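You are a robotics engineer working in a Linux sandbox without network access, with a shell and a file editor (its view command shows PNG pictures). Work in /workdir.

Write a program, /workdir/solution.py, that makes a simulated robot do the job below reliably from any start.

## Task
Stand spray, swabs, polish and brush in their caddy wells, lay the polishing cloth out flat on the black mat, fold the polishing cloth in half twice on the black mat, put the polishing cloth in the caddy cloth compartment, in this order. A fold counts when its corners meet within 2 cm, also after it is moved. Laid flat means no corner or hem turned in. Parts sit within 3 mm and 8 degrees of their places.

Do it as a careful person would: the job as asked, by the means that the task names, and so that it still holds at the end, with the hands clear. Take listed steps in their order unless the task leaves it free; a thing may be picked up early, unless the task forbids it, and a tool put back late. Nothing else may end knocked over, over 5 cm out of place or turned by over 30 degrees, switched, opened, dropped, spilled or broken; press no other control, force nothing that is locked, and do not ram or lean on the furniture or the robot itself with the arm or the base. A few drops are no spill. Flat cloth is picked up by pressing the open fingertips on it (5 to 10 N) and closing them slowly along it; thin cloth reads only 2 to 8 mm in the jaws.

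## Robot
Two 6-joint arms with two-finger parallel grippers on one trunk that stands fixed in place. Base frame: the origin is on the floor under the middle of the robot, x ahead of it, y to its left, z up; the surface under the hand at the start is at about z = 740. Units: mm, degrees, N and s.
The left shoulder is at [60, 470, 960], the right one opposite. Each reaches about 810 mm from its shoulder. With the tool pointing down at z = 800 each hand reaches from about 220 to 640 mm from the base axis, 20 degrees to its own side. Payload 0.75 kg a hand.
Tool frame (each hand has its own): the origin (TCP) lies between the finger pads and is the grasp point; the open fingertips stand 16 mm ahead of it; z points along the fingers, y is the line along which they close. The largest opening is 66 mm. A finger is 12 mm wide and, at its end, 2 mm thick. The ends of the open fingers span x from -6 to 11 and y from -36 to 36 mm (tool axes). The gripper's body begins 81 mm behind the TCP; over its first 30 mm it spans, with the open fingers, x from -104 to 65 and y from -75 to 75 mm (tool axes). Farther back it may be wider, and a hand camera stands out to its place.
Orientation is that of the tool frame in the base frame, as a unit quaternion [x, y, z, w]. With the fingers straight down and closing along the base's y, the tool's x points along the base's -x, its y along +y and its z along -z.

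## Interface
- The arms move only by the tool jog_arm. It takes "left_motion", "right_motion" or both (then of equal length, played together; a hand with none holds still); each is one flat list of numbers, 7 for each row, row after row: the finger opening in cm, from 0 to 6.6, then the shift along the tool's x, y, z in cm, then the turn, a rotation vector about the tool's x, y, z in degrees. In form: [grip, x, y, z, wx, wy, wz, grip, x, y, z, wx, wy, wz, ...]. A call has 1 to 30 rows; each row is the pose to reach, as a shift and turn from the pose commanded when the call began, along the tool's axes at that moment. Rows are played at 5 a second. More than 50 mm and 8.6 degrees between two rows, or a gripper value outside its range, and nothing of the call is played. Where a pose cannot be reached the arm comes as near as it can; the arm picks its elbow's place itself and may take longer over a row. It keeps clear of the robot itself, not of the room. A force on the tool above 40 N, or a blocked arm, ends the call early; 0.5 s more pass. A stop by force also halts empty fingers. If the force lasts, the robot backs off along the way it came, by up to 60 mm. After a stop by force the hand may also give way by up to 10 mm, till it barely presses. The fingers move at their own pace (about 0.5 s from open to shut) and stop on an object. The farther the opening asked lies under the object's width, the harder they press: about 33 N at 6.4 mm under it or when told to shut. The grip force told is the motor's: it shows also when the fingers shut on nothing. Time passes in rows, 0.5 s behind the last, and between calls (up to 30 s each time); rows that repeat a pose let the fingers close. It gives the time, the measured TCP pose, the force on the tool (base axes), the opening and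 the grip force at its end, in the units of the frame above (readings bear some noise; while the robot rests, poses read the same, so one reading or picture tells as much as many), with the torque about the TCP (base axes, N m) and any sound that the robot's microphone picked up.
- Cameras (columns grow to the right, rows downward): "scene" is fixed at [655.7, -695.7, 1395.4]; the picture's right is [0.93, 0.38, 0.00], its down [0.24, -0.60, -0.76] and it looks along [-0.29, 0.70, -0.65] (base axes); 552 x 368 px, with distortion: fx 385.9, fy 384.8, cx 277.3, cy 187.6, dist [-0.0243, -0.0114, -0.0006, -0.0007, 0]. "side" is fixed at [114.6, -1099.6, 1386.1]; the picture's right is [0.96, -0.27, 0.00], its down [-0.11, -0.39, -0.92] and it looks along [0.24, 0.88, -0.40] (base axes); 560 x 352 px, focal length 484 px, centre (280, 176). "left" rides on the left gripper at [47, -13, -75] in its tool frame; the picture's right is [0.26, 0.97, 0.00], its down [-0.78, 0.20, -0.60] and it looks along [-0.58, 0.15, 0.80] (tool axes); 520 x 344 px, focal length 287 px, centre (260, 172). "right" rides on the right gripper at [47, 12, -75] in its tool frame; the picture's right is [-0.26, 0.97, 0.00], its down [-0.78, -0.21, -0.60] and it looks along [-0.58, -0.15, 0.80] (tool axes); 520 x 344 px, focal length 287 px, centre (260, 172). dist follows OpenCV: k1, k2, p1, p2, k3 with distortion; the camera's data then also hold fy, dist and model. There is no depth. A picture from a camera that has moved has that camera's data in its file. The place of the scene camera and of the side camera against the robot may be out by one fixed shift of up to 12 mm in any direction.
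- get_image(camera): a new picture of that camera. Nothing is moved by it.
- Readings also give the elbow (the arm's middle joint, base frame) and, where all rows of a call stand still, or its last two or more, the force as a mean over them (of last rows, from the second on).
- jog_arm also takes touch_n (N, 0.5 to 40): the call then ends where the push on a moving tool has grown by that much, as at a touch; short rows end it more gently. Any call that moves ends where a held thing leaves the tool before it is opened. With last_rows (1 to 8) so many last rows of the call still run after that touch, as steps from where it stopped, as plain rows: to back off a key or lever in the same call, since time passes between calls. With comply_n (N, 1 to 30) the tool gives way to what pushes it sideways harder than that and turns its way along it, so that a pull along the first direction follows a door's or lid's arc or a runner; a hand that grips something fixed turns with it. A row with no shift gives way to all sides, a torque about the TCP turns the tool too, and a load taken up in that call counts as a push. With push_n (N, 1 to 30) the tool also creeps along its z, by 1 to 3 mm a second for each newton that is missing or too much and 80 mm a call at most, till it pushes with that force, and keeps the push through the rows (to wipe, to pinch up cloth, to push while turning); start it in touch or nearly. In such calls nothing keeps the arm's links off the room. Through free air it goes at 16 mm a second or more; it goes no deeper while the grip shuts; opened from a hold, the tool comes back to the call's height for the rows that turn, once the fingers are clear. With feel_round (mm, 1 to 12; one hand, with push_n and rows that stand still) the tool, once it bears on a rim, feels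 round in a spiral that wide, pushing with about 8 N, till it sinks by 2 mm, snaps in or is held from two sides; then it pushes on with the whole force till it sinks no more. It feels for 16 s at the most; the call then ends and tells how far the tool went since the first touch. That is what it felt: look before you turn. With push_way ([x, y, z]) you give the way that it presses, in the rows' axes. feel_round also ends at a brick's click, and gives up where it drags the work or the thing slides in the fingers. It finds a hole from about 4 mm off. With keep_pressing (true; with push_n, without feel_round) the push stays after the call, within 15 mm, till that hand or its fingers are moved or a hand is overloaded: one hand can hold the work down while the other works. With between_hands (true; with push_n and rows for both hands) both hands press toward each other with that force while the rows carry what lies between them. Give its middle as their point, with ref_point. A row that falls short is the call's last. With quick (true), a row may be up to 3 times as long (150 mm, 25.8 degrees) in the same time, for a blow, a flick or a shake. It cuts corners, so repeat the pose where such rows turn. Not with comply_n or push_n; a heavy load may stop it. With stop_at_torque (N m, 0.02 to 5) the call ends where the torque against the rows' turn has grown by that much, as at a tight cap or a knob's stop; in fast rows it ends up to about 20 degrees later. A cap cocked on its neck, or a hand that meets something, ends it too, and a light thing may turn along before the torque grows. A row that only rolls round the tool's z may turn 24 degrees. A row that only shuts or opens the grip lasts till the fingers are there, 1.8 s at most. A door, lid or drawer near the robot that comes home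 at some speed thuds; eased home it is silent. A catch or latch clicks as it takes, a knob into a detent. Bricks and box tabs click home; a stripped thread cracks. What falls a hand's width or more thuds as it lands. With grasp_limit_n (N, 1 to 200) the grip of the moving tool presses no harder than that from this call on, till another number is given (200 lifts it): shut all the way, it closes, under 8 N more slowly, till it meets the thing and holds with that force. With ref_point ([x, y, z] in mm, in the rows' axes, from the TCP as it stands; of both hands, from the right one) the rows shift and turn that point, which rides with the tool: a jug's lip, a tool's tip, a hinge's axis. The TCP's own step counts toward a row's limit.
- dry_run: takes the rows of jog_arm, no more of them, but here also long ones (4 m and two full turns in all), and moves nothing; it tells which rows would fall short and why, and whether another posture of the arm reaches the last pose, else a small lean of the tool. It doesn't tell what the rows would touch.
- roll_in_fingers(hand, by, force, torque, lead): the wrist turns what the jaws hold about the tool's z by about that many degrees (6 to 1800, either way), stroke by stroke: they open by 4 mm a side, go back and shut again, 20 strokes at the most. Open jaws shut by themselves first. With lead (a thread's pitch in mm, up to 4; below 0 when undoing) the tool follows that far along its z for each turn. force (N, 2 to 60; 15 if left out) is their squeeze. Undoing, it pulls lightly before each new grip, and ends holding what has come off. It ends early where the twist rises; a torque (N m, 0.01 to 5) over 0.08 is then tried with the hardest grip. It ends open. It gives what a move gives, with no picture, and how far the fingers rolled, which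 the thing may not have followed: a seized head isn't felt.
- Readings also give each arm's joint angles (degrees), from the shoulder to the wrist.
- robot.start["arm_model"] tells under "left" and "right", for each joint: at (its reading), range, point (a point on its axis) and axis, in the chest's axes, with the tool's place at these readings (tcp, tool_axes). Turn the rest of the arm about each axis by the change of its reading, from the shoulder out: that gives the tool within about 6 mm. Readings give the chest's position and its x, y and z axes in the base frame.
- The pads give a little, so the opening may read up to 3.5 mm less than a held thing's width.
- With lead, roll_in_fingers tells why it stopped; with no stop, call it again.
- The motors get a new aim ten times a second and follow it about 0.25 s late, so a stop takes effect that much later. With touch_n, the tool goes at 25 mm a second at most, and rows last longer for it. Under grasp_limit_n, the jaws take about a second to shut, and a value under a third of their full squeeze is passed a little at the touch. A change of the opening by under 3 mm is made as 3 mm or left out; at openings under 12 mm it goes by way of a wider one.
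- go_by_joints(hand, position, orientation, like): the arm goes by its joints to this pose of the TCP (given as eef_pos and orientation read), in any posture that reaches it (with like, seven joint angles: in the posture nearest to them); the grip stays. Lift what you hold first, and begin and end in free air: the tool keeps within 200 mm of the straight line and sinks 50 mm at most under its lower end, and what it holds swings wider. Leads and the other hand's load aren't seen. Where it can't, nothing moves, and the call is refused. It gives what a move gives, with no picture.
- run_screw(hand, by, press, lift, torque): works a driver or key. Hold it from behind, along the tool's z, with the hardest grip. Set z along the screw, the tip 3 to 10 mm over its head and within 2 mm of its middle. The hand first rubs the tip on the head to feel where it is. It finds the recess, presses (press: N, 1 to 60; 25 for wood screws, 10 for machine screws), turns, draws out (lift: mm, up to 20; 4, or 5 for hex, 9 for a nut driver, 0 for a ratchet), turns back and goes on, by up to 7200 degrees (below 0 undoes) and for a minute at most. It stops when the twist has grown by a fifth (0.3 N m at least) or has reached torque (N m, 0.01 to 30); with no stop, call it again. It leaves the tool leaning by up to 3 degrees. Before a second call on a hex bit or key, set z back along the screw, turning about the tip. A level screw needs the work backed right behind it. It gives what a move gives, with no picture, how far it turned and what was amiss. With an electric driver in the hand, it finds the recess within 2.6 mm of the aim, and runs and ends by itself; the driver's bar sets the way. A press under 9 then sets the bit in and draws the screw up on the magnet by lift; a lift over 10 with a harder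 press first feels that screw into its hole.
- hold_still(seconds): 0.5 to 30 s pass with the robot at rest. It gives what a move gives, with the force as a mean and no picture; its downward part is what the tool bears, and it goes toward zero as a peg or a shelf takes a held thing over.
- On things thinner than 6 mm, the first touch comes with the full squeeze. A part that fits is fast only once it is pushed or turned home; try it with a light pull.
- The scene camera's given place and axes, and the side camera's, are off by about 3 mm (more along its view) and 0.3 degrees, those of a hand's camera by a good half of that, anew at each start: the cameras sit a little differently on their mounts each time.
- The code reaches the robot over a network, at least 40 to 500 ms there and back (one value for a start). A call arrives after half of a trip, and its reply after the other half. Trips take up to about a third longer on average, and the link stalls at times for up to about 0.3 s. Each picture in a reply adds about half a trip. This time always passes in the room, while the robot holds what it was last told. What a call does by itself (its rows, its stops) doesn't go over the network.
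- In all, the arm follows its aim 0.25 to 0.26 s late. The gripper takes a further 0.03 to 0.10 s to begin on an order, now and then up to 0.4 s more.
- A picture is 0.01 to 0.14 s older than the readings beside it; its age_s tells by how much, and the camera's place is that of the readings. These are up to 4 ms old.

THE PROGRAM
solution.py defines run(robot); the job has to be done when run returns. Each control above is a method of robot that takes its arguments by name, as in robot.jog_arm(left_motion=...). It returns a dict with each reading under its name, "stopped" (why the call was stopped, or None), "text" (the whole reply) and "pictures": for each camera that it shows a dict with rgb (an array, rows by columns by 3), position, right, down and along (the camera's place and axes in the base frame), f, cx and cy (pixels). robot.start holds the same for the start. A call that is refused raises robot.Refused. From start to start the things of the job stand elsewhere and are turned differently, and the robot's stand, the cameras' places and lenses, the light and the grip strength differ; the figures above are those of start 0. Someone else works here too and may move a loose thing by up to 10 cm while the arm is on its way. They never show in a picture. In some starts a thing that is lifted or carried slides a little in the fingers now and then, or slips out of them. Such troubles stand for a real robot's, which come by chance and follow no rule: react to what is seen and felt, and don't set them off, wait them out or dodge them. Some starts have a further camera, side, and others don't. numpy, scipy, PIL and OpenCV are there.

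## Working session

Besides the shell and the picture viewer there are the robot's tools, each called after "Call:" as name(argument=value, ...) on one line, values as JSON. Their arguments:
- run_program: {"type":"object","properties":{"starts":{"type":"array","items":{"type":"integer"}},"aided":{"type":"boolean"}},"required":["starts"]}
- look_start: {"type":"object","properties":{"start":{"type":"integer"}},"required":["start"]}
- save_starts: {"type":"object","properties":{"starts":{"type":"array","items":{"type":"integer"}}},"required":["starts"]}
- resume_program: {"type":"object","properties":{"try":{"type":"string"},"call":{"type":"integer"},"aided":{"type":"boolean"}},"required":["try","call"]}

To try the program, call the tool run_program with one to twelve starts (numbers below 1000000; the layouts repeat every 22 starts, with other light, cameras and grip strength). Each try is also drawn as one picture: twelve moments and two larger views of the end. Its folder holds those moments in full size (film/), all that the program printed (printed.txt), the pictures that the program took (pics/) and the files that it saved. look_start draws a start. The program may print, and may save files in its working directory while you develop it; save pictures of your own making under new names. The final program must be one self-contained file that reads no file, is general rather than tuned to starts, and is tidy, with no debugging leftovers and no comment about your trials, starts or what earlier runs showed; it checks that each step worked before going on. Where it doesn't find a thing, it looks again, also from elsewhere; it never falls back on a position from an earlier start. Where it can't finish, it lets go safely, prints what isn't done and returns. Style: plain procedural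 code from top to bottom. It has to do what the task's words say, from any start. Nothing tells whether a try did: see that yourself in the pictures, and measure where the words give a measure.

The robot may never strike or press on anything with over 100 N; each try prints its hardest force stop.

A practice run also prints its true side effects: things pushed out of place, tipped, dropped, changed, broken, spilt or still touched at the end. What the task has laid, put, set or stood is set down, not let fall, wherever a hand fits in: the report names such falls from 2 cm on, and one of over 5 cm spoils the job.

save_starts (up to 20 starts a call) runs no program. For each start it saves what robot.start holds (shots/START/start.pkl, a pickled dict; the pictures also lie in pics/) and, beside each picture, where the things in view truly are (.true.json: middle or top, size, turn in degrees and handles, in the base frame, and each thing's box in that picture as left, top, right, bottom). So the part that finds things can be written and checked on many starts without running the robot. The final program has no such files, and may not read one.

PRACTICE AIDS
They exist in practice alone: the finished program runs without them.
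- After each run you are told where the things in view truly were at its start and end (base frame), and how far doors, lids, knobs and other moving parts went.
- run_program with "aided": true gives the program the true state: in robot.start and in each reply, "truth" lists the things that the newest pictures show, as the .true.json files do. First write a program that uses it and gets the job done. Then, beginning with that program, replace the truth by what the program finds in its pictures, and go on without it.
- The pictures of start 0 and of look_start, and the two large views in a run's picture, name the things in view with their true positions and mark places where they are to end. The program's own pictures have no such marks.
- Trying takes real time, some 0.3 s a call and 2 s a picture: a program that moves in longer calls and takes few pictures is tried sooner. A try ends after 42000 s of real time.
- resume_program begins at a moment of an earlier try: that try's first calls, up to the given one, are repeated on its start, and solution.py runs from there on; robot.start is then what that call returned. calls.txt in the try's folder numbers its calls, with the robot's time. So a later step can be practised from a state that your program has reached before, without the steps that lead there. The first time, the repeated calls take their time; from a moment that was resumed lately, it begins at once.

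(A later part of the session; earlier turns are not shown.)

```bash
cd /workdir && cat src/c_see.py && cat dev/e14.py
```

```text
# ---------------------------------------------------------------- seeing the cloth

SIDE = 298.0
CELL = 1.5


def cloth_colour(view):
    """How much each pixel looks like the light blue cloth, also where the blue is overexposed."""
    r, g, b = np.moveaxis(view.rgb / view.light[..., None], -1, 0)
    glare = ramp(view.raw[..., 2] * 1.0, 235, 250) * ramp(view.raw[..., 1] * 1.0 - view.raw[..., 0], 10, 25)
    return np.maximum(ramp(b - r, 0.12, 0.42) * ramp(b - g, -0.05, 0.05) * ramp(g - r, 0.03, 0.13), glare)


def cloth_layers(views, xy, z):
    """For each view, how cloth-coloured these points look; nan where it does not see them."""
    layers = []
    for view in views:
        pixels = project(view, at(xy, z))
        layers.append(np.where(sample(view.free, pixels) > 0.99, sample(cloth_colour(view), pixels), np.nan))
    return np.array(layers)


def map_cloth(views, z=TABLE + 2):
    """The anticlockwise outline, in steps of 1 mm, of what all views show as cloth at this height, or None."""
    grid = table_grid(frame("mat")[:2] + [20, 60], (380, 440), CELL)
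    shown = (np.nan_to_num(np.fmin.reduce(cloth_layers(views, grid, z))) > 0.5).astype(np.uint8)
    for operation, size in ((cv2.MORPH_OPEN, 3), (cv2.MORPH_CLOSE, 5)):
        shown = cv2.morphologyEx(shown, operation, np.ones((size, size), np.uint8))
    contours = cv2.findContours(shown, cv2.RETR_EXTERNAL, cv2.CHAIN_APPROX_NONE)[0]
    contour = max(contours, key=cv2.contourArea, default=None)
    if contour is None or cv2.contourArea(contour) * CELL ** 2 < 3000:
        return None
    edge = gaussian_filter1d(grid[contour[:, 0, 1], contour[:, 0, 0]], 1.2, axis=0, mode="wrap")
    if cv2.contourArea(edge.astype(np.float32), True) < 0:
        edge = edge[::-1]
    length = np.r_[0, np.cumsum(norm(np.diff(edge, axis=0)))]
    edge = np.stack([np.interp(np.arange(length[-1]), length, column) for column in edge.T], -1)
    inward = unit(np.roll(edge, -2, 0) - np.roll(edge, 2, 0))[:, ::-1] * [-1, 1]
    edge -= CELL / 2 * inward
    moments = cv2.moments(edge.astype(np.float32))
    unseen = np.isnan(cloth_layers(views, edge - 5 * inward, z)).all(0)
    return SimpleNamespace(views=views, edge=edge, inward=inward, unseen=edge[unseen], share=moments["m00"] / SIDE ** 2,
                           middle=np.array([moments["m10"], moments["m01"]]) / moments["m00"])


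def see_cloth():
    """Maps the cloth with both hands' cameras, and looks again where its outline leaves their sight."""
    cloth = map_cloth([snap("scene")])
    guess, spread, views = cloth.middle if cloth else frame("mat")[:2], 70.0, []
    for _ in range(3):
        for hand in HANDS:
            across = direction(heading(guess - SHOULDER[hand][:2]) + np.pi / 2)
            for shift in (-spread, spread):
                views.append(calibrate(snap_at(hand, at(guess + shift * across, TABLE), 400, row=0.05)))
            park(hand)
        cloth = map_cloth(views)
        if cloth and len(cloth.unseen) < 8:
            break
        guess, spread = (cloth.unseen.mean(0), spread) if cloth else (frame("mat")[:2], 2 * spread)
    return cloth


def sight_shift(view, cloth, point, radius):
    """How far the outline round a point lies from where it was mapped; None if it is no longer there."""
    near = norm(cloth.edge - point) < radius
    lines = cloth.edge[near, None] + cloth.inward[near, None] * np.arange(-11.75, 12, 0.5)[:, None]
    profiles = cloth_layers([view], lines, TABLE + 2)[0]
    seen = np.isfinite(profiles).all(1)
    found = seen & (profiles[:, :3].mean(1) < 0.3) & (profiles[:, -3:].mean(1) > 0.7)
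    dbg("sight_shift", view.name, near.sum(), seen.sum(), found.sum())
    if found.sum() < 0.3 * seen.sum():
        return None
    normals, depths = cloth.inward[near][found], 12 - 0.5 * (profiles[found] > 0.5).sum(1)
    return np.linalg.solve(normals.T @ normals + 8 * np.eye(2), normals.T @ depths)


def fit_line(points):
    """A point on the line through these points, and its direction from the first to the last."""
    middle = points.mean(0)
    along = np.linalg.svd(points - middle, full_matrices=False)[2][0]
    return middle, along * np.sign(along @ (points[-1] - points[0]))


def crossing(first, second):
    (a, u), (b, v) = first, second
    return a + u * np.linalg.lstsq(np.c_[u, -v], b - a, rcond=None)[0][0]


def fit_box(cloth, way):
    """The outline as a four-sided figure, seen along about the heading way.

    Gives the least rectangle's yaw, depth and width; the corners (near right, far right, far left, near left),
    the outline's tips next to them, how far these fall short and the distance from each tip to the next;
    and the depth of the outline's deepest hollow.
    """
    middle, _, angle = cv2.minAreaRect(cloth.edge.astype(np.float32))
    yaw = way + wrap(4 * (np.radians(angle) - way)) / 4
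    local = to_frame(np.r_[middle, yaw], cloth.edge)
    half = np.abs(local).max(0)
    nearest = np.c_[half + local, half - local].argmin(1)
    lines = []
    for side in range(4):
        points = cloth.edge[nearest == side]
        kept = points if len(points) > 20 else cloth.edge
        for _ in range(4):
            a, u = fit_line(kept)
            off = np.abs((kept - a) @ [u[1], -u[0]])
            kept = kept[off <= np.percentile(off, 88)]
        lines.append((a, u))
    corners = np.array([crossing(lines[side], lines[(side + 1) % 4]) for side in range(4)])
    tips = cloth.edge[(cloth.edge @ direction(yaw + np.radians([-135, -45, 45, 135]))).argmax(0)]
    hull = cv2.convexHull(cloth.edge.astype(np.float32))
    return SimpleNamespace(yaw=yaw, depth=2 * half[0], width=2 * half[1], corners=corners, tips=tips,
                           dents=norm(cloth.edge[:, None] - corners).min(0), sides=norm(np.roll(tips, -1, 0) - tips),
                           hollow=max(cv2.pointPolygonTest(hull, tuple(point), True) for point in cloth.edge[::3]))


def find_corners(cloth):
    """The points of the outline, each with how much it looks like one of the cloth's own corners lying flat."""
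    edge, count = cloth.edge, len(cloth.edge)
    ahead, behind = unit(np.roll(edge, -18, 0) - edge), unit(edge - np.roll(edge, 18, 0))
    bend = np.arctan2(behind[:, 0] * ahead[:, 1] - behind[:, 1] * ahead[:, 0], (ahead * behind).sum(1))
    disc = table_grid((0, 0), (12, 12), 1.0).reshape(-1, 2)
    disc = disc[norm(disc) < 12]
    corners = []
    for i in np.flatnonzero((bend > 0.45) & (bend == maximum_filter1d(bend, 31, mode="wrap"))):
        lines = [fit_line(edge[(i + sign * np.arange(5, 26)) % count]) for sign in (1, -1)]
        point = crossing(*lines) if norm(crossing(*lines) - edge[i]) < 10 else edge[i]
        angle, bisector = np.arccos(np.clip(lines[0][1] @ lines[1][1], -1, 1)), unit(lines[0][1] + lines[1][1])
        inside = unit(disc) @ bisector > np.cos(angle / 2)
        wrong = np.abs(cloth_layers(cloth.views, point + disc, TABLE + 2) - inside).mean(1)
        wrong = wrong[np.isfinite(wrong)].mean() if np.isfinite(wrong).any() else 0.2
        quality = 1 / (1 + ((angle - np.pi / 2) / 0.35) ** 2) / (1 + (wrong / 0.1) ** 3)
        corners.append(SimpleNamespace(index=i, point=point, bisector=heading(bisector), quality=quality))
    return corners
STARTS=[23,25,26,28,29,30,32,33,35,37,39,40]
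def variant(k):
    V.update(steps=11,roll2=0.5,two=[60.0,60.0,36.0][k%3],inset=11.0,lead=[0,-2.5][k//3%2],early=[0.7,1.15][k%2],more=[1.5,3][k//6])
    V['stop']=lambda h,c,b: h[-1:]==['fold2'] and not (c.share<0.29 and b.dents.max()<20) or h[-1:]==['miss'] and not (0.44<c.share<0.56 and b.depth<158 and 280<b.width<318)
    dbg('variant',{k:V[k] for k in ('two','lead','early','more')})
def run(robot):
    begin(robot); variant(STARTS.index(START))
    park(*HANDS); find_mat(); find_caddy(); snap('scene')
    near={n:truth(TRUE[n]) and (np.abs(to_frame(frame('mat'),truth(TRUE[n])['centre']))<MAT_HALF+45).all() for n in BOTTLES}
    for n in BOTTLES:
        if near[n]: stand_bottle(n)
    fold_and_stow_cloth()
```

```bash
cd /workdir && cat dev/sum.py dev/lays.py dev/build.sh; ls runs | grep ^034; python dev/sum.py runs/034_* | cut -c1-170 | head -120
```

```text
"""sum.py rundirs: one line per cloth step (env X = more line kinds)"""
import sys,re,os
for d in sorted(sys.argv[1:],key=lambda d:(d.split('_')[0],int(d.split('start')[-1].strip('/')))):
    L=open(d+'/dbg.txt').read().split('\n')
    v=[l[l.index('{'):].replace("'",'').replace(': ','=').replace(', ',',') for l in L if '] variant' in l]
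    out=f"== {d[5:]} {v[0] if v else ''} {L[-2]} {L[-4][-60:] if 'Error' in L[-4] or 'Unfin' in L[-4] else ''}"; on=False
    for l in L:
        l=re.sub(r'np\.float64\(([-\d.]+)\)',r'\1',l)
        if '] SEE ' in l: on=True; out+='\n '+l[1:l.index(' ')]+' '+l[l.index('SEE')+4:l.index('|')+1]
        elif on and l.startswith('[') and '] ' in l:
            w=l[l.index(']')+2:].strip()
            if w.startswith('REPLY'):
                w='LOST'+re.search(r'\((\w)',w)[1] if 'held thing left' in w else 'OOR' if 'out of reach' in w else w[6:50]
                if not out.endswith(w+';'): out+=' '+w+';'
            elif w.startswith('corners'): pass
            elif w.split()[0] in ('shut','thick','TRY')+tuple(os.environ.get('X','').split()) or (w.startswith('shifts') and 'None' in w):
                out+=' '+w.replace(', ',',').replace('  ',' ')[:110]+';'
            elif w.startswith('wiped'): out+=' '+w[:7]+';'
    print(out)
import re,sys,numpy as np
R={}
for f in sorted(sys.argv[1:],key=lambda d:int(d.split('start')[-1])):
    L=re.sub(r'np\.float64\(([-\d.]+)\)',r'\1',open(f+'/dbg.txt').read()).split('\n'); on=False
    for l in L:
        on=on or '] half' in l
        m=re.search(r'\] (LAY \w+|hang|SEE fold2|STOW \d+|SEE stow)',l)
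        if m and on:
            c=np.array([eval(x) for x in re.findall(r'\(-?\d+,-?\d+,-?\d+\)',l.split('|')[0])])
            if len(c)!=4: continue
            x=-c[:,2] if m[1]=='hang' else c[:,0]
            D=max(np.linalg.norm(a-b) for a in c for b in c)
            R.setdefault(m[1],{}).setdefault(f.split('start')[-1],'%3d%4d%4d|%2d'%(x[3]-x[0],x[2]-x[0],x[1]-x[0],min(D,99)))
S=list(next(iter(R.values())))
print(' '*12+''.join('%16s'%s for s in S))
for k,v in R.items(): print('%-12s'%k+''.join('%16s'%v.get(s,'') for s in S))
#!/bin/bash
# usage: build.sh files...   (dev build with harness)
cd /workdir; cat "$@" dev/tail.py > solution.py; python3 -m py_compile solution.py && date
034_start121
034_start143
034_start165
034_start187
034_start209
034_start231
034_start253
034_start275
034_start297
034_start55
034_start77
034_start99
== 034_start55 {kind=press,lift=45,hs=42,inner=30} real 2734 
 36 - s0.36 198x290 S132,259,219,128 d16,20,29,20 h42 o0.37 D174,180,97,242,277,141 top44 | shut [2.5];
 74 pull s0.64 278x291 S156,214,253,292 d17,0,38,17 h25 o0.63 D232,200,106,294,285,269 top37 | shut [2.5,2.5];
 124 spread s0.97 294x302 S277,289,282,296 d10,6,4,5 h3 o0.97 D281,276,288,296,412,395 top11 |
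 163 draw s0.99 304x302 S288,288,290,294 d10,3,2,5 h4 o0.98 D290,288,285,294,415,403 top9 |
 204 iron s0.99 300x308 S292,296,296,292 d4,2,1,1 h4 o0.98 D294,290,295,292,408,421 top7 | shut [2.0,2.0];
 248 fold1 s0.50 152x303 S142,298,145,295 d1,7,6,1 h4 o0.51 D4,6,296,298,295,299 top13 (4,147,2)(0,-149,3)(-6,-148,1)(1,150,2) | TRY tent 3.20 D4,5,289,292,288,292 top52;
 301 miss s0.50 156x298 S148,292,148,288 d1,4,4,3 h6 o0.50 D3,5,290,292,290,292 top11 | LOSTl; shut [3.5,4.5];
 434 fold2 s0.27 158x155 S147,148,155,147 d3,4,5,3 h2 o0.26 D5,10,7,6,11,6 top16 (-4,1,1)(-2,2,8)(6,-4,4)(1,0,3) | shut [3.5];
 480 stow s0.26 155x155 S145,150,148,140 d5,5,6,3 h1 o0.26 D4,10,10,7,12,9 top20 (-2,4,6)(-3,0,15)(4,-5,10)(1,1,7) |
== 034_start77 {kind=press60,lift=30,hs=42,inner=20} real 2704 
 36 - s0.36 198x290 S142,257,219,117 d17,21,22,24 h41 o0.37 D174,180,97,242,277,141 top44 | shut [2.6];
 74 pull s0.63 275x291 S156,209,254,291 d17,1,32,19 h26 o0.63 D234,198,106,294,283,269 top36 | LOSTr; shut [2.2,2.9];
 124 spread s0.96 296x299 S275,285,282,296 d10,5,4,7 h4 o0.96 D280,273,285,296,410,392 top13 |
 163 draw s0.99 303x302 S291,284,291,294 d9,3,3,5 h4 o0.99 D291,289,284,294,415,405 top9 |
 204 iron s0.96 310x298 S293,294,291,290 d3,1,1,1 h4 o0.96 D291,289,296,291,402,423 top7 | shut [1.9,1.9];
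 249 fold1 s0.50 152x305 S142,299,142,294 d2,7,8,1 h4 o0.51 D6,6,297,298,293,302 top12 (3,146,2)(1,-151,3)(-3,-147,1)(-1,151,2) | TRY tent 3.50 D7,5,281,283,277,287 top48
 299 miss s0.50 156x299 S149,295,148,289 d1,3,6,2 h4 o0.50 D4,4,290,293,289,294 top14 | LOSTr; shut [3.2,3.8]; stopped in row 11 (left hand): the force on ;
 432 fold2 s0.27 164x153 S146,139,159,145 d5,4,13,4 h3 o0.27 D21,4,7,16,4,17 top17 (-7,3,2)(-2,3,7)(-3,1,3)(11,-8,3) | shut [2.2];
 478 stow s0.25 165x151 S145,126,159,140 d10,3,19,3 h8 o0.25 D21,7,6,16,5,20 top24 (-6,3,6)(-4,4,12)(-1,1,6)(12,-9,8) |
== 034_start99 {kind=air,lift=30,hs=42,inner=30} real 2250 
 36 - s0.36 197x292 S134,260,219,126 d16,19,29,25 h42 o0.37 D174,180,97,242,277,141 top44 | shut [3.1];
 75 pull s0.63 278x292 S294,79,249,290 d8,32,11,28 h28 o0.63 D235,198,105,293,284,268 top39 | shut [2.2,1.9];
 125 spread s0.96 297x301 S273,286,283,299 d7,6,4,6 h3 o0.96 D283,271,286,296,410,392 top13 |
 164 draw s0.99 303x301 S291,284,293,295 d9,3,2,5 h4 o0.98 D292,290,285,295,417,405 top9 |
 205 iron s0.98 307x299 S292,295,294,292 d4,1,1,2 h3 o0.97 D294,289,295,292,407,421 top6 | LOSTr; shut [2.2,1.9];
 250 fold1 s0.50 152x305 S142,297,144,296 d3,8,7,2 h5 o0.50 D9,5,297,298,294,301 top13 (4,147,1)(2,-150,3)(-2,-147,1)(-5,151,1) | TRY tent 4.30 D7,5,285,286,282,289 top45
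 395 fold2 s0.27 162x156 S140,143,159,142 d7,6,10,5 h2 o0.27 D16,4,10,10,8,10 top22 (-6,5,1)(0,0,8)(-2,-1,5)(8,-4,2) | shut [2.2];
 441 stow s0.27 163x160 S132,156,150,138 d10,7,14,8 h4 o0.27 D17,5,15,9,12,11 top24 (-5,9,5)(-1,-3,14)(-1,-2,9)(8,-4,7) |
== 034_start121 {kind=scoop,lift=0,hs=42,inner=20} real 3340 <run_path>.Unfinished: the cloth is not folded and stowed
 36 - s0.35 196x288 S135,255,217,122 d19,18,30,32 h43 o0.37 D174,180,97,243,277,141 top44 | shut [2.1];
 74 pull s0.63 275x290 S153,212,252,291 d17,1,30,18 h25 o0.63 D232,199,106,294,285,268 top37 | shut [1.8,1.8];
 123 spread s0.96 296x303 S277,285,281,293 d12,5,6,5 h4 o0.96 D280,275,286,295,411,392 top12 |
 162 draw s0.99 302x302 S286,286,292,293 d11,3,3,5 h6 o0.97 D290,287,284,295,415,403 top9 |
 203 iron s0.98 306x299 S290,293,292,291 d5,3,1,2 h5 o0.97 D293,289,294,291,404,421 top6 | shut [4.3,4.8];
 247 fold1 s0.50 153x303 S141,298,144,295 d2,8,6,1 h6 o0.50 D4,5,295,298,295,299 top12 (4,147,2)(-1,-149,3)(-6,-148,1)(2,150,1) | shut [2.5,2.5] D7,4,264,266,261,269 top2
 394 fold2 s0.24 155x159 S147,142,130,138 d8,9,20,0 h7 o0.25 D39,8,32,26,24,22 top37 (-22,3,1)(9,6,5)(2,8,2)(11,-17,1) | shut [0.0];
 423 stow s0.24 151x157 S139,142,127,139 d7,9,20,2 h4 o0.24 D38,7,30,26,24,22 top38 (-21,5,1)(8,5,7)(3,8,3)(11,-17,1) | shut [0.0];
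 452 stow s0.24 154x155 S140,143,127,139 d11,8,20,2 h4 o0.24 D38,6,30,25,25,22 top38 (-22,5,1)(8,5,7)(3,8,3)(10,-17,1) | shut [0.0];
 481 stow s0.24 155x156 S139,143,128,138 d11,7,21,2 h5 o0.24 D38,6,29,26,24,23 top38 (-21,5,1)(8,5,7)(3,8,3)(10,-18,1) | shut [5.2,3.4];
 532 turn s0.22 155x187 S155,158,135,117 d2,21,18,7 h33 o0.22 D37,11,148,156,157,147 top34 | shut [2.7,0.0];
== 034_start143 {kind=press,lift=30,hs=34,inner=30} real 2264 
 36 - s0.36 197x292 S141,260,219,119 d16,17,30,24 h40 o0.37 D174,180,97,243,277,141 top44 | shut [2.6];
 74 pull s0.63 273x295 S157,209,254,293 d13,1,24,20 h26 o0.63 D233,199,105,294,284,268 top37 | LOSTl; shut [2.8,2.8];
 125 spread s0.96 296x300 S274,287,286,295 d12,7,3,5 h3 o0.95 D284,269,287,296,408,395 top13 |
 164 draw s0.99 304x301 S288,282,295,295 d11,3,3,4 h4 o0.99 D292,286,282,295,414,402 top10 |
 204 iron s0.97 298x309 S292,296,292,291 d2,0,1,1 h4 o0.97 D292,288,295,291,402,422 top7 | shut [2.8,2.4];
 248 fold1 s0.51 153x306 S142,301,144,294 d1,7,6,2 h5 o0.51 D6,6,297,298,293,302 top11 (5,146,2)(-1,-151,3)(-6,-147,1)(2,151,1) | TRY tent 2.60 D7,4,289,293,287,296 top41
 394 fold2 s0.34 212x199 S202,161,148,143 d3,137,0,5 h26 o0.33 D132,157,2,92,156,132 top32 (-8,68,1)(-9,68,3)(54,-76,6)(-37,-61,1) |
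== 034_start165 {kind=press60,lift=15,hs=34,inner=20} real 2212 
 36 - s0.36 198x289 S132,258,220,127 d16,21,21,13 h40 o0.37 D174,180,97,243,277,141 top44 | shut [2.7];
 74 pull s0.63 277x291 S155,215,251,292 d16,1,32,17 h24 o0.63 D234,203,105,295,286,272 top38 | shut [2.7,2.4];
 123 spread s0.97 294x302 S279,286,280,296 d8,4,4,8 h4 o0.96 D278,278,287,295,413,392 top12 |
 162 draw s0.99 302x301 S292,289,287,292 d8,4,2,7 h5 o0.98 D284,291,290,293,419,401 top10 |
 202 iron s0.98 299x308 S294,293,294,291 d3,2,1,3 h5 o0.98 D293,291,295,291,407,421 top7 | shut [2.0,2.4];
 246 fold1 s0.50 153x305 S141,300,143,292 d3,9,7,1 h4 o0.51 D5,4,297,298,295,300 top12 (3,147,2)(1,-150,3)(-3,-148,1)(-1,150,1) | TRY tent 3.10 D5,5,285,287,282,289 top31
 393 fold2 s0.28 172x160 S146,134,168,144 d4,4,29,2 h8 o0.27 D29,9,11,31,3,39 top20 (-4,2,1)(-12,8,6)(-4,5,2)(20,-16,3) |
== 034_start187 {kind=air,lift=45,hs=34,inner=30} real 2249 
 36 - s0.36 198x291 S138,259,219,122 d15,18,31,18 h42 o0.37 D174,180,97,242,277,141 top44 | shut [2.8];
 74 pull s0.64 280x291 S154,218,252,293 d17,1,37,18 h24 o0.64 D234,202,107,293,287,271 top38 | shut [2.5,2.8];
 123 spread s0.96 295x302 S275,285,286,298 d8,5,4,3 h4 o0.96 D285,272,287,298,410,396 top13 |
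 161 draw s0.99 303x302 S289,287,292,298 d9,3,4,1 h4 o0.98 D291,287,286,296,416,404 top9 |
 202 iron s0.99 299x308 S293,295,295,294 d3,1,2,1 h3 o0.98 D294,291,295,294,408,422 top7 | shut [2.0,1.7];
 246 fold1 s0.50 151x306 S142,298,142,296 d1,7,8,1 h4 o0.51 D8,8,296,298,295,300 top13 (5,147,1)(3,-150,3)(-5,-148,1)(-3,151,1) | TRY tent 3.40 D8,6,282,285,281,287 top61
 302 miss s0.50 155x300 S145,282,151,286 d2,15,5,3 h7 o0.50 D2,22,280,296,297,279 top17 | LOSTl; shut [2.8,3.9];
 434 fold2 s0.29 162x179 S132,165,155,150 d2,28,14,3 h10 o0.29 D5,23,30,18,18,33 top19 (0,-11,1)(-11,18,1)(8,5,1)(3,-12,4) |
== 034_start209 {kind=scoop,lift=0,hs=34,inner=20} real 1987 
 36 - s0.36 198x287 S135,255,221,122 d21,18,32,51 h42 o0.37 D174,180,97,242,277,141 top44 | shut [2.4];
 74 pull s0.62 276x289 S154,212,251,292 d18,1,30,16 h26 o0.62 D232,198,106,293,284,267 top37 | shut [2.6,2.0];
 123 spread s0.95 292x303 S275,289,275,295 d10,8,3,10 h4 o0.95 D272,272,290,296,410,389 top19 |
 162 draw s0.99 302x301 S291,287,289,295 d8,3,3,4 h4 o0.98 D289,289,288,296,416,406 top10 |
 203 iron s0.97 307x300 S291,295,292,291 d3,0,1,1 h5 o0.96 D291,289,297,291,404,422 top9 | shut [2.0,1.6];
 247 fold1 s0.50 151x305 S141,301,140,294 d2,7,8,2 h5 o0.51 D6,6,297,298,293,301 top13 (3,147,2)(2,-151,2)(-4,-147,1)(-1,151,2) | shut [3.8,2.4] D4,7,271,268,265,274 top2
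 393 fold2 s0.24 150x164 S139,144,138,135 d10,7,24,2 h8 o0.24 D23,7,13,32,16,31 top44 (-3,-6,1)(-8,5,7)(-9,9,1)(20,-7,1) |
== 034_start231 {kind=press,lift=60,hs=50,inner=30} real 1222 
 36 - s0.36 198x292 S137,261,220,123 d17,20,23,22 h41 o0.37 D174,180,97,242,277,141 top44 | shut [2.0];
 74 pull s0.64 275x294 S296,79,246,292 d8,13,17,29 h27 o0.63 D235,200,103,293,283,270 top40 | shut [2.3,1.7];
 123 spread s0.96 296x301 S270,286,285,295 d11,6,4,7 h3 o0.96 D283,267,286,296,407,393 top13 |
 162 draw s0.99 303x301 S291,280,294,294 d12,3,3,4 h6 o0.98 D291,289,280,294,416,400 top13 |
 203 iron s0.99 306x300 S295,295,295,292 d3,0,2,1 h4 o0.97 D294,289,296,293,408,421 top7 | shut [1.7,1.7]; OOR;
 247 fold1 s0.50 151x306 S143,297,142,296 d2,6,9,2 h4 o0.51 D9,7,296,297,292,300 top13 (4,146,1)(2,-150,3)(-3,-147,1)(-3,151,2) | TRY tent 3.80 D8,5,283,284,279,288 top72
 303 miss s0.45 176x295 S148,288,146,216 d1,33,26,0 h28 o0.45 D7,5,289,290,285,293 top30 |
== 034_start253 {kind=press60,lift=45,hs=50,inner=20} real 2551 
 36 - s0.36 198x292 S136,258,220,122 d16,21,27,27 h41 o0.37 D174,180,97,242,277,141 top44 | shut [5.5];
 74 pull s0.63 279x291 S155,215,250,292 d16,0,39,17 h26 o0.63 D237,200,106,294,288,269 top39 | shut [2.6,2.3];
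 124 spread s0.95 295x299 S269,285,285,296 d11,6,4,5 h4 o0.94 D283,267,286,297,407,394 top13 |
 163 draw s0.99 303x301 S291,284,292,296 d10,3,3,3 h4 o0.97 D291,289,283,296,416,403 top11 |
 204 iron s0.98 309x301 S293,297,295,291 d2,1,1,1 h4 o0.97 D294,289,295,293,406,422 top7 | shut [2.1,1.8];
 247 fold1 s0.50 152x303 S143,299,145,294 d0,6,5,2 h5 o0.51 D4,8,297,298,296,299 top13 (6,148,2)(0,-149,3)(-8,-148,1)(2,150,2) | TRY tent 3.40 D4,5,275,276,273,278 top61;
 301 miss s0.51 156x297 S149,291,149,291 d2,3,4,2 h4 o0.50 D4,4,287,291,287,291 top12 | LOSTr; shut [3.9,3.9]; LOSTl;
 434 fold2 s0.19 169x145 S89,142,152,119 d7,11,3,19 h12 o0.19 D9,9,7,15,8,13 top35 (-3,0,1)(-2,2,8)(2,7,2)(2,-9,1) | shut [2.1];
 481 stow s0.21 171x130 S86,125,160,118 d22,14,18,13 h8 o0.22 D11,26,41,20,29,37 top36 (2,17,10)(-17,-15,28)(7,-10,22)(8,7,11) |
== 034_start275 {kind=air,lift=20,hs=50,inner=30} real 2471 
 36 - s0.36 198x292 S133,259,219,126 d14,22,24,9 h41 o0.37 D174,180,97,242,277,141 top44 | shut [2.6];
 74 pull s0.64 283x287 S153,218,251,292 d20,1,35,14 h24 o0.64 D238,202,105,295,286,273 top39 | shut [2.3,2.3];
 124 spread s0.96 298x300 S274,286,286,296 d8,5,4,8 h3 o0.96 D284,271,286,294,410,393 top13 |
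 163 draw s0.99 305x301 S287,280,294,294 d9,3,3,7 h6 o0.97 D293,287,279,294,415,401 top12 |
 203 iron s0.99 300x307 S294,294,294,294 d4,1,2,1 h3 o0.97 D294,290,294,293,408,420 top7 | shut [2.1,2.3];
 247 fold1 s0.50 152x304 S143,298,145,295 d0,8,4,2 h3 o0.51 D4,6,297,297,296,297 top12 (4,148,6)(1,-149,3)(-5,-148,1)(0,149,5) | TRY tent 3.10 D3,5,284,286,284,286 top38;
 393 fold2 s0.27 160x154 S146,145,156,145 d5,7,4,5 h1 o0.27 D14,11,11,4,17,9 top17 (-8,3,2)(-3,2,12)(6,-4,9)(5,0,8) | shut [2.3];
 440 stow s0.26 158x158 S142,156,147,129 d14,1,12,3 h4 o0.26 D16,12,18,11,25,10 top27 (-6,11,6)(-4,-3,18)(6,-10,15)(4,2,14) |
== 034_start297 {kind=scoop,lift=0,hs=50,inner=20} real 2067 
 36 - s0.36 197x291 S136,259,220,124 d20,17,29,47 h40 o0.37 D174,180,97,242,277,141 top44 | shut [2.8];
 74 pull s0.64 280x291 S155,216,250,292 d14,0,38,19 h26 o0.63 D234,201,106,293,286,269 top38 | shut [2.8,3.1];
 133 spread s0.96 293x302 S276,287,283,297 d9,6,5,2 h5 o0.95 D283,275,286,296,412,394 top11 |
 171 draw s0.99 302x302 S289,287,293,295 d10,3,4,3 h3 o0.98 D292,288,287,295,418,404 top10 |
 212 iron s0.98 298x309 S294,296,294,291 d2,1,2,1 h3 o0.96 D294,289,296,292,405,423 top7 | shut [1.7,1.7];
 256 fold1 s0.50 151x304 S142,300,143,297 d1,4,8,2 h3 o0.51 D5,8,297,298,295,300 top13 (4,147,2)(2,-150,3)(-6,-148,1)(0,150,2) | shut [3.4,3.1] D9,5,265,268,260,273 top27
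 401 fold2 s0.31 206x199 S165,182,126,138 d2,173,0,8 h30 o0.31 D130,150,18,94,161,129 top31 (-26,67,2)(-8,64,1)(64,-68,-1)(-30,-63,1) |
```

```bash
cd /workdir && python dev/lays.py runs/034_start{55,77,99,187,253,275} ; grep -h -E "TRY|shut|half|LAY (base|wide)|\] lay" runs/034_start99/dbg.txt runs/034_start275/dbg.txt | tail -22 | cut -c1-200; cat dev/t_mock.py
```

```text
                          55              77              99             187             253             275
hang            2   2   0|28   16   2  -1|34    7   0  -5|37    3   1 -17|36    6   3   0|26    3   2  -2|26
LAY base        6  10   9|10   17   9  10|21    9  12  10|13    4  14  -3|23   10  13  12|14    5   9   7| 9
LAY low         7   6   3| 7   16  21  27|27    7   4   2|13    6   9 -11|34    6   7   7|18   16  17  16|17
LAY lowvert     9  14  14|15   17  10  20|20   15  20  22|22    4   9  14|17   11  11  14|18   11  17  17|18
LAY tipdrag     7   9   9|11   15   7   7|20    7   8   5|10    5   9 -10|26    9   6  10|14    8  10   7|11
LAY steep      10  20  25|25   23  26  34|34   13  26  34|34    5  10  16|18   12  18  21|26   13  21  31|31
LAY fast        7   9   9|11   22  10  12|27   10  12  11|13    4  10  -6|21    9  10  14|19   10  10   7|11
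LAY wide        4   9   8|10   20   7  10|23    6   9   8|11    5  12  -5|22    8   7   9|15    6   9   6|11
LAY middrag     4   8   3| 9   21   8   8|35    4   4   0| 9  -22   3 -21|34    7   7   6|13  -19   7  -1|26
LAY back       10  11  10|11   25  15  16|30   13  18  18|18    5  16   3|24   10  14  17|20   10  16  13|19
LAY lean        7  14   8|16   24  24  21|27   10   8   3|12    3   1 -27|43    8   9   6|16   10  17  12|21
LAY roll        5  10   5|11   19   4   5|22   15   4   6|17    4   6 -14|35    7   2  -2|15   12  13   7|17
SEE fold2       5  10   2|11   18   4   5|21   14   4   6|16    3   8 -11|33    5   5   1|16   13  14   5|17
STOW 0          5   9   1|10   19   5   5|22   15   4   5|17                    6   7   3|17   13  14   4|18
STOW 4          5  10   1|11   20   4   4|22   13   3   4|15                    7   7   2|17   12  13   3|17
STOW 7          5   9   1|11   19   5   4|21   14   3   4|16                    7   5  -9|18   11  12   2|17
STOW 10         4   7   0| 9   19   5   1|21   14   3   3|17                    8  11  -4|28   12  12   3|19
STOW 13         4   8   0|11   18   6   0|21   14   3   2|16                    5   1 -22|39   10  15   3|21
STOW 17         3   6  -1|11   19   6   3|22   12   2   3|17                    9   5 -18|42   10  12   2|24
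STOW 99         3   6  -1|11   17   5   2|21   11   2   2|17                    7   9 -15|41   10  12   2|25
SEE stow        3   6  -1|11   18   5   2|21   13   4   4|18                    6   5 -19|41   10  12   2|25
[233 t320] lay [2.2, 1.9] D8,4,297,298,295,301 top31 (2,147,1)(3,-150,3)(0,-148,1)(-6,151,1)
[268 t370] TRY tent 4.30  D7,5,285,286,282,289 top45
[276 t376] TRY air [ 0.1  0.3 -0.1] 
[279 t381] shut [4.3, 3.7]  D4,4,246,246,245,246 top44
[282 t384] half [4.3, 3.7] D3,3,235,235,235,234 top72
[293 t401] LAY base [(0.44, 21), (0.48, 17)] D13,6,11,6,12,10 top36 (-8,4,1)(2,3,7)(4,0,2)(1,-6,1)
[341 t470] LAY wide [(0.44, 21), (0.49, 16)] D8,6,12,4,10,8 top35 (-6,2,1)(2,0,9)(3,0,3)(0,-2,1)
[379 t524] lay [0]  D16,3,9,10,8,11 top24 (-6,5,1)(-1,1,8)(-2,-1,5)(8,-4,2)
[407 t561] shut [2.2]
[48 t72] shut [2.6]
[90 t140] shut [2.3, 2.3]
[101 t164] lay [2.3, 2.1] D269,254,285,292,396,383 top36 (134,148,1)(128,-138,3)(-126,-151,12)(-135,141,9)
[218 t349] shut [2.1, 2.3]
[229 t366] lay [2.1, 2.1] D3,5,296,297,296,298 top33 (2,148,6)(2,-149,3)(-3,-148,1)(-1,149,5)
[266 t417] TRY tent 3.10  D3,5,284,286,284,286 top38
[274 t424] TRY air [0.1 0.5 0.2] 
[277 t429] shut [3.1, 4.2]  D3,6,246,249,246,248 top38
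[280 t432] half [3.1, 4.2] D3,5,231,235,232,233 top62
[291 t450] LAY base [(0.44, 21), (0.49, 19)] D5,5,9,5,9,7 top40 (-5,1,2)(2,2,9)(4,-1,5)(0,-1,2)
[339 t524] LAY wide [(0.45, 22), (0.48, 17)] D6,7,11,6,11,9 top39 (-5,1,1)(1,1,11)(4,-2,6)(1,1,2)
[377 t581] lay [0]  D13,8,14,5,18,7 top30 (-8,4,2)(-1,0,14)(5,-4,10)(4,1,8)
[405 t622] shut [2.3]
"""offline check of the cloth stage: perfect arms, drawn pictures, scripted cloth"""
exec(open('dev/mock.py').read())
import cv2,time,traceback
OUT={}
for s,n,lo,edge,*_ in pickle.load(open('view/corners.pkl','rb')): OUT.setdefault(int(s),[]).append(edge)
CAM={'left':([47,-13,-75],[0.26,0.97,0],[-0.78,0.2,-0.6],[-0.58,0.15,0.8]),'right':([47,12,-75],[-0.26,0.97,0],[-0.78,-0.21,-0.6],[-0.58,-0.15,0.8])}
for st in [int(a) for a in sys.argv[1:]] or [0,2,3,9,11,17,20]:
    os.getcwd=lambda:f'start{st}'
    G={}; exec(compile(open('/workdir/solution.py').read(),'sol','exec'),G); m,T=setup(G,st); S=G['S']; print('==',st); t0=time.time()
    W={'poly':OUT.get(st,OUT[0])[0]}
    def fm(): t=T['black mat']; S.x[30:33]=[*t['top'][:2],np.radians(t['yaw']+90)]; S.x[33:36]=[*G['from_frame'](S.x[30:33],(0,345)),S.x[32]]
    def get_image(camera):
        pic=dict(m.start['pictures'][camera])
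        if camera in CAM:
            p,a=m.P[camera]; pic.update(position=p+a@CAM[camera][0],**{k:a@v for k,v in zip(('right','down','along'),CAM[camera][1:])})
        v=G['make_view'](camera,pic); im=np.full(pic['rgb'].shape,70,np.uint8); poly=W['poly']
        poly=np.concatenate([np.linspace(a,b,8) for a,b in zip(poly,np.roll(poly,-1,0))])
        cv2.fillPoly(im,[np.int32(G['project'](v,G['at'](poly,742)).clip(-5000,5000)*16)],(110,180,240),shift=4); pic['rgb']=im
        return {'pictures':{camera:pic}}
    m.get_image=get_image
    def rect(xy,yaw,d,w): return G['from_frame'](np.r_[xy,yaw],[(0,-w/2),(d,-w/2),(d,w/2),(0,w/2)])
    def hook(name,after):
        f=G[name]
        def g(*a,**k):
            r=f(*a,**k); after(r,*a); return r
        G[name]=g
    def laid(r,grips,ends,way,path,*a):
        mid=np.mean([e[0] for e in ends.values()],0); L=path[0][0]
        print('   laid',L,{h:(np.round(g[0]),np.round(np.degrees(g[1:]))) for h,g in grips.items()})
        W['poly']=rect(mid-6*G['direction'](way),way,*(((272,296) if len(G['_OUT'])%2 else (286,296)) if L>300 else (149,149) if len(ends)==1 or np.linalg.norm(ends['left'][0]-ends['right'][0])<200 else (149,297)))
    hook('drag_lay',laid)
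    hook('stow',lambda r,*a:(print('   stow',r,[o for o in G['_OUT'] if 'route' in o][-1][8:]),W.update(poly=rect(G['from_frame'](S.x[33:36],(-75,-40)),S.x[35],150,150))))
    hook('pull',lambda r,*a:r and (print('   pull'),W.update(poly=OUT.get(st,OUT[0])[1])))
    hook('draw_flat',lambda r,*a:r and (print('   draw',G['_OUT'][-4][-150:] if 0 else [o for o in G['_OUT'] if 'draw_flat' in o][-1].replace('array','')[10:]),W.update(poly=rect(G['on_mat'](25,15),S.x[32],297,297))))
    G.update(calibrate=lambda v:v,find_mat=fm,tcloth=lambda:0,truth=lambda n:None,mism=lambda *a:'',local=lambda *a:'',find_caddy=lambda:0,stand_bottle=lambda n:0,checkpoint=lambda *a,**k:0)
    m.r['text']=''
    try: G['_run'](m)
    except Exception as e: print('  EXC',repr(e),[f.lineno for f in traceback.extract_tb(e.__traceback__)])
    print('   t',int(m.r['time_s']),'calls',m.n,'cpu',int(time.time()-t0)); open('view/mock.txt','w').write('\n'.join(G['_OUT']))
if os.environ.get('SHOW'):
    W['poly']=rect(G['on_mat'](25,15),S.x[32],297,297); cl=G['see_cloth'](); print(cl.share,len(cl.unseen),len(cl.views))
    cv2.imwrite('view/a.png',np.hstack([(v.rgb*(0.5+0.5*v.free[...,None]))[::2,::2,::-1] for v in cl.views[:4]]))
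```

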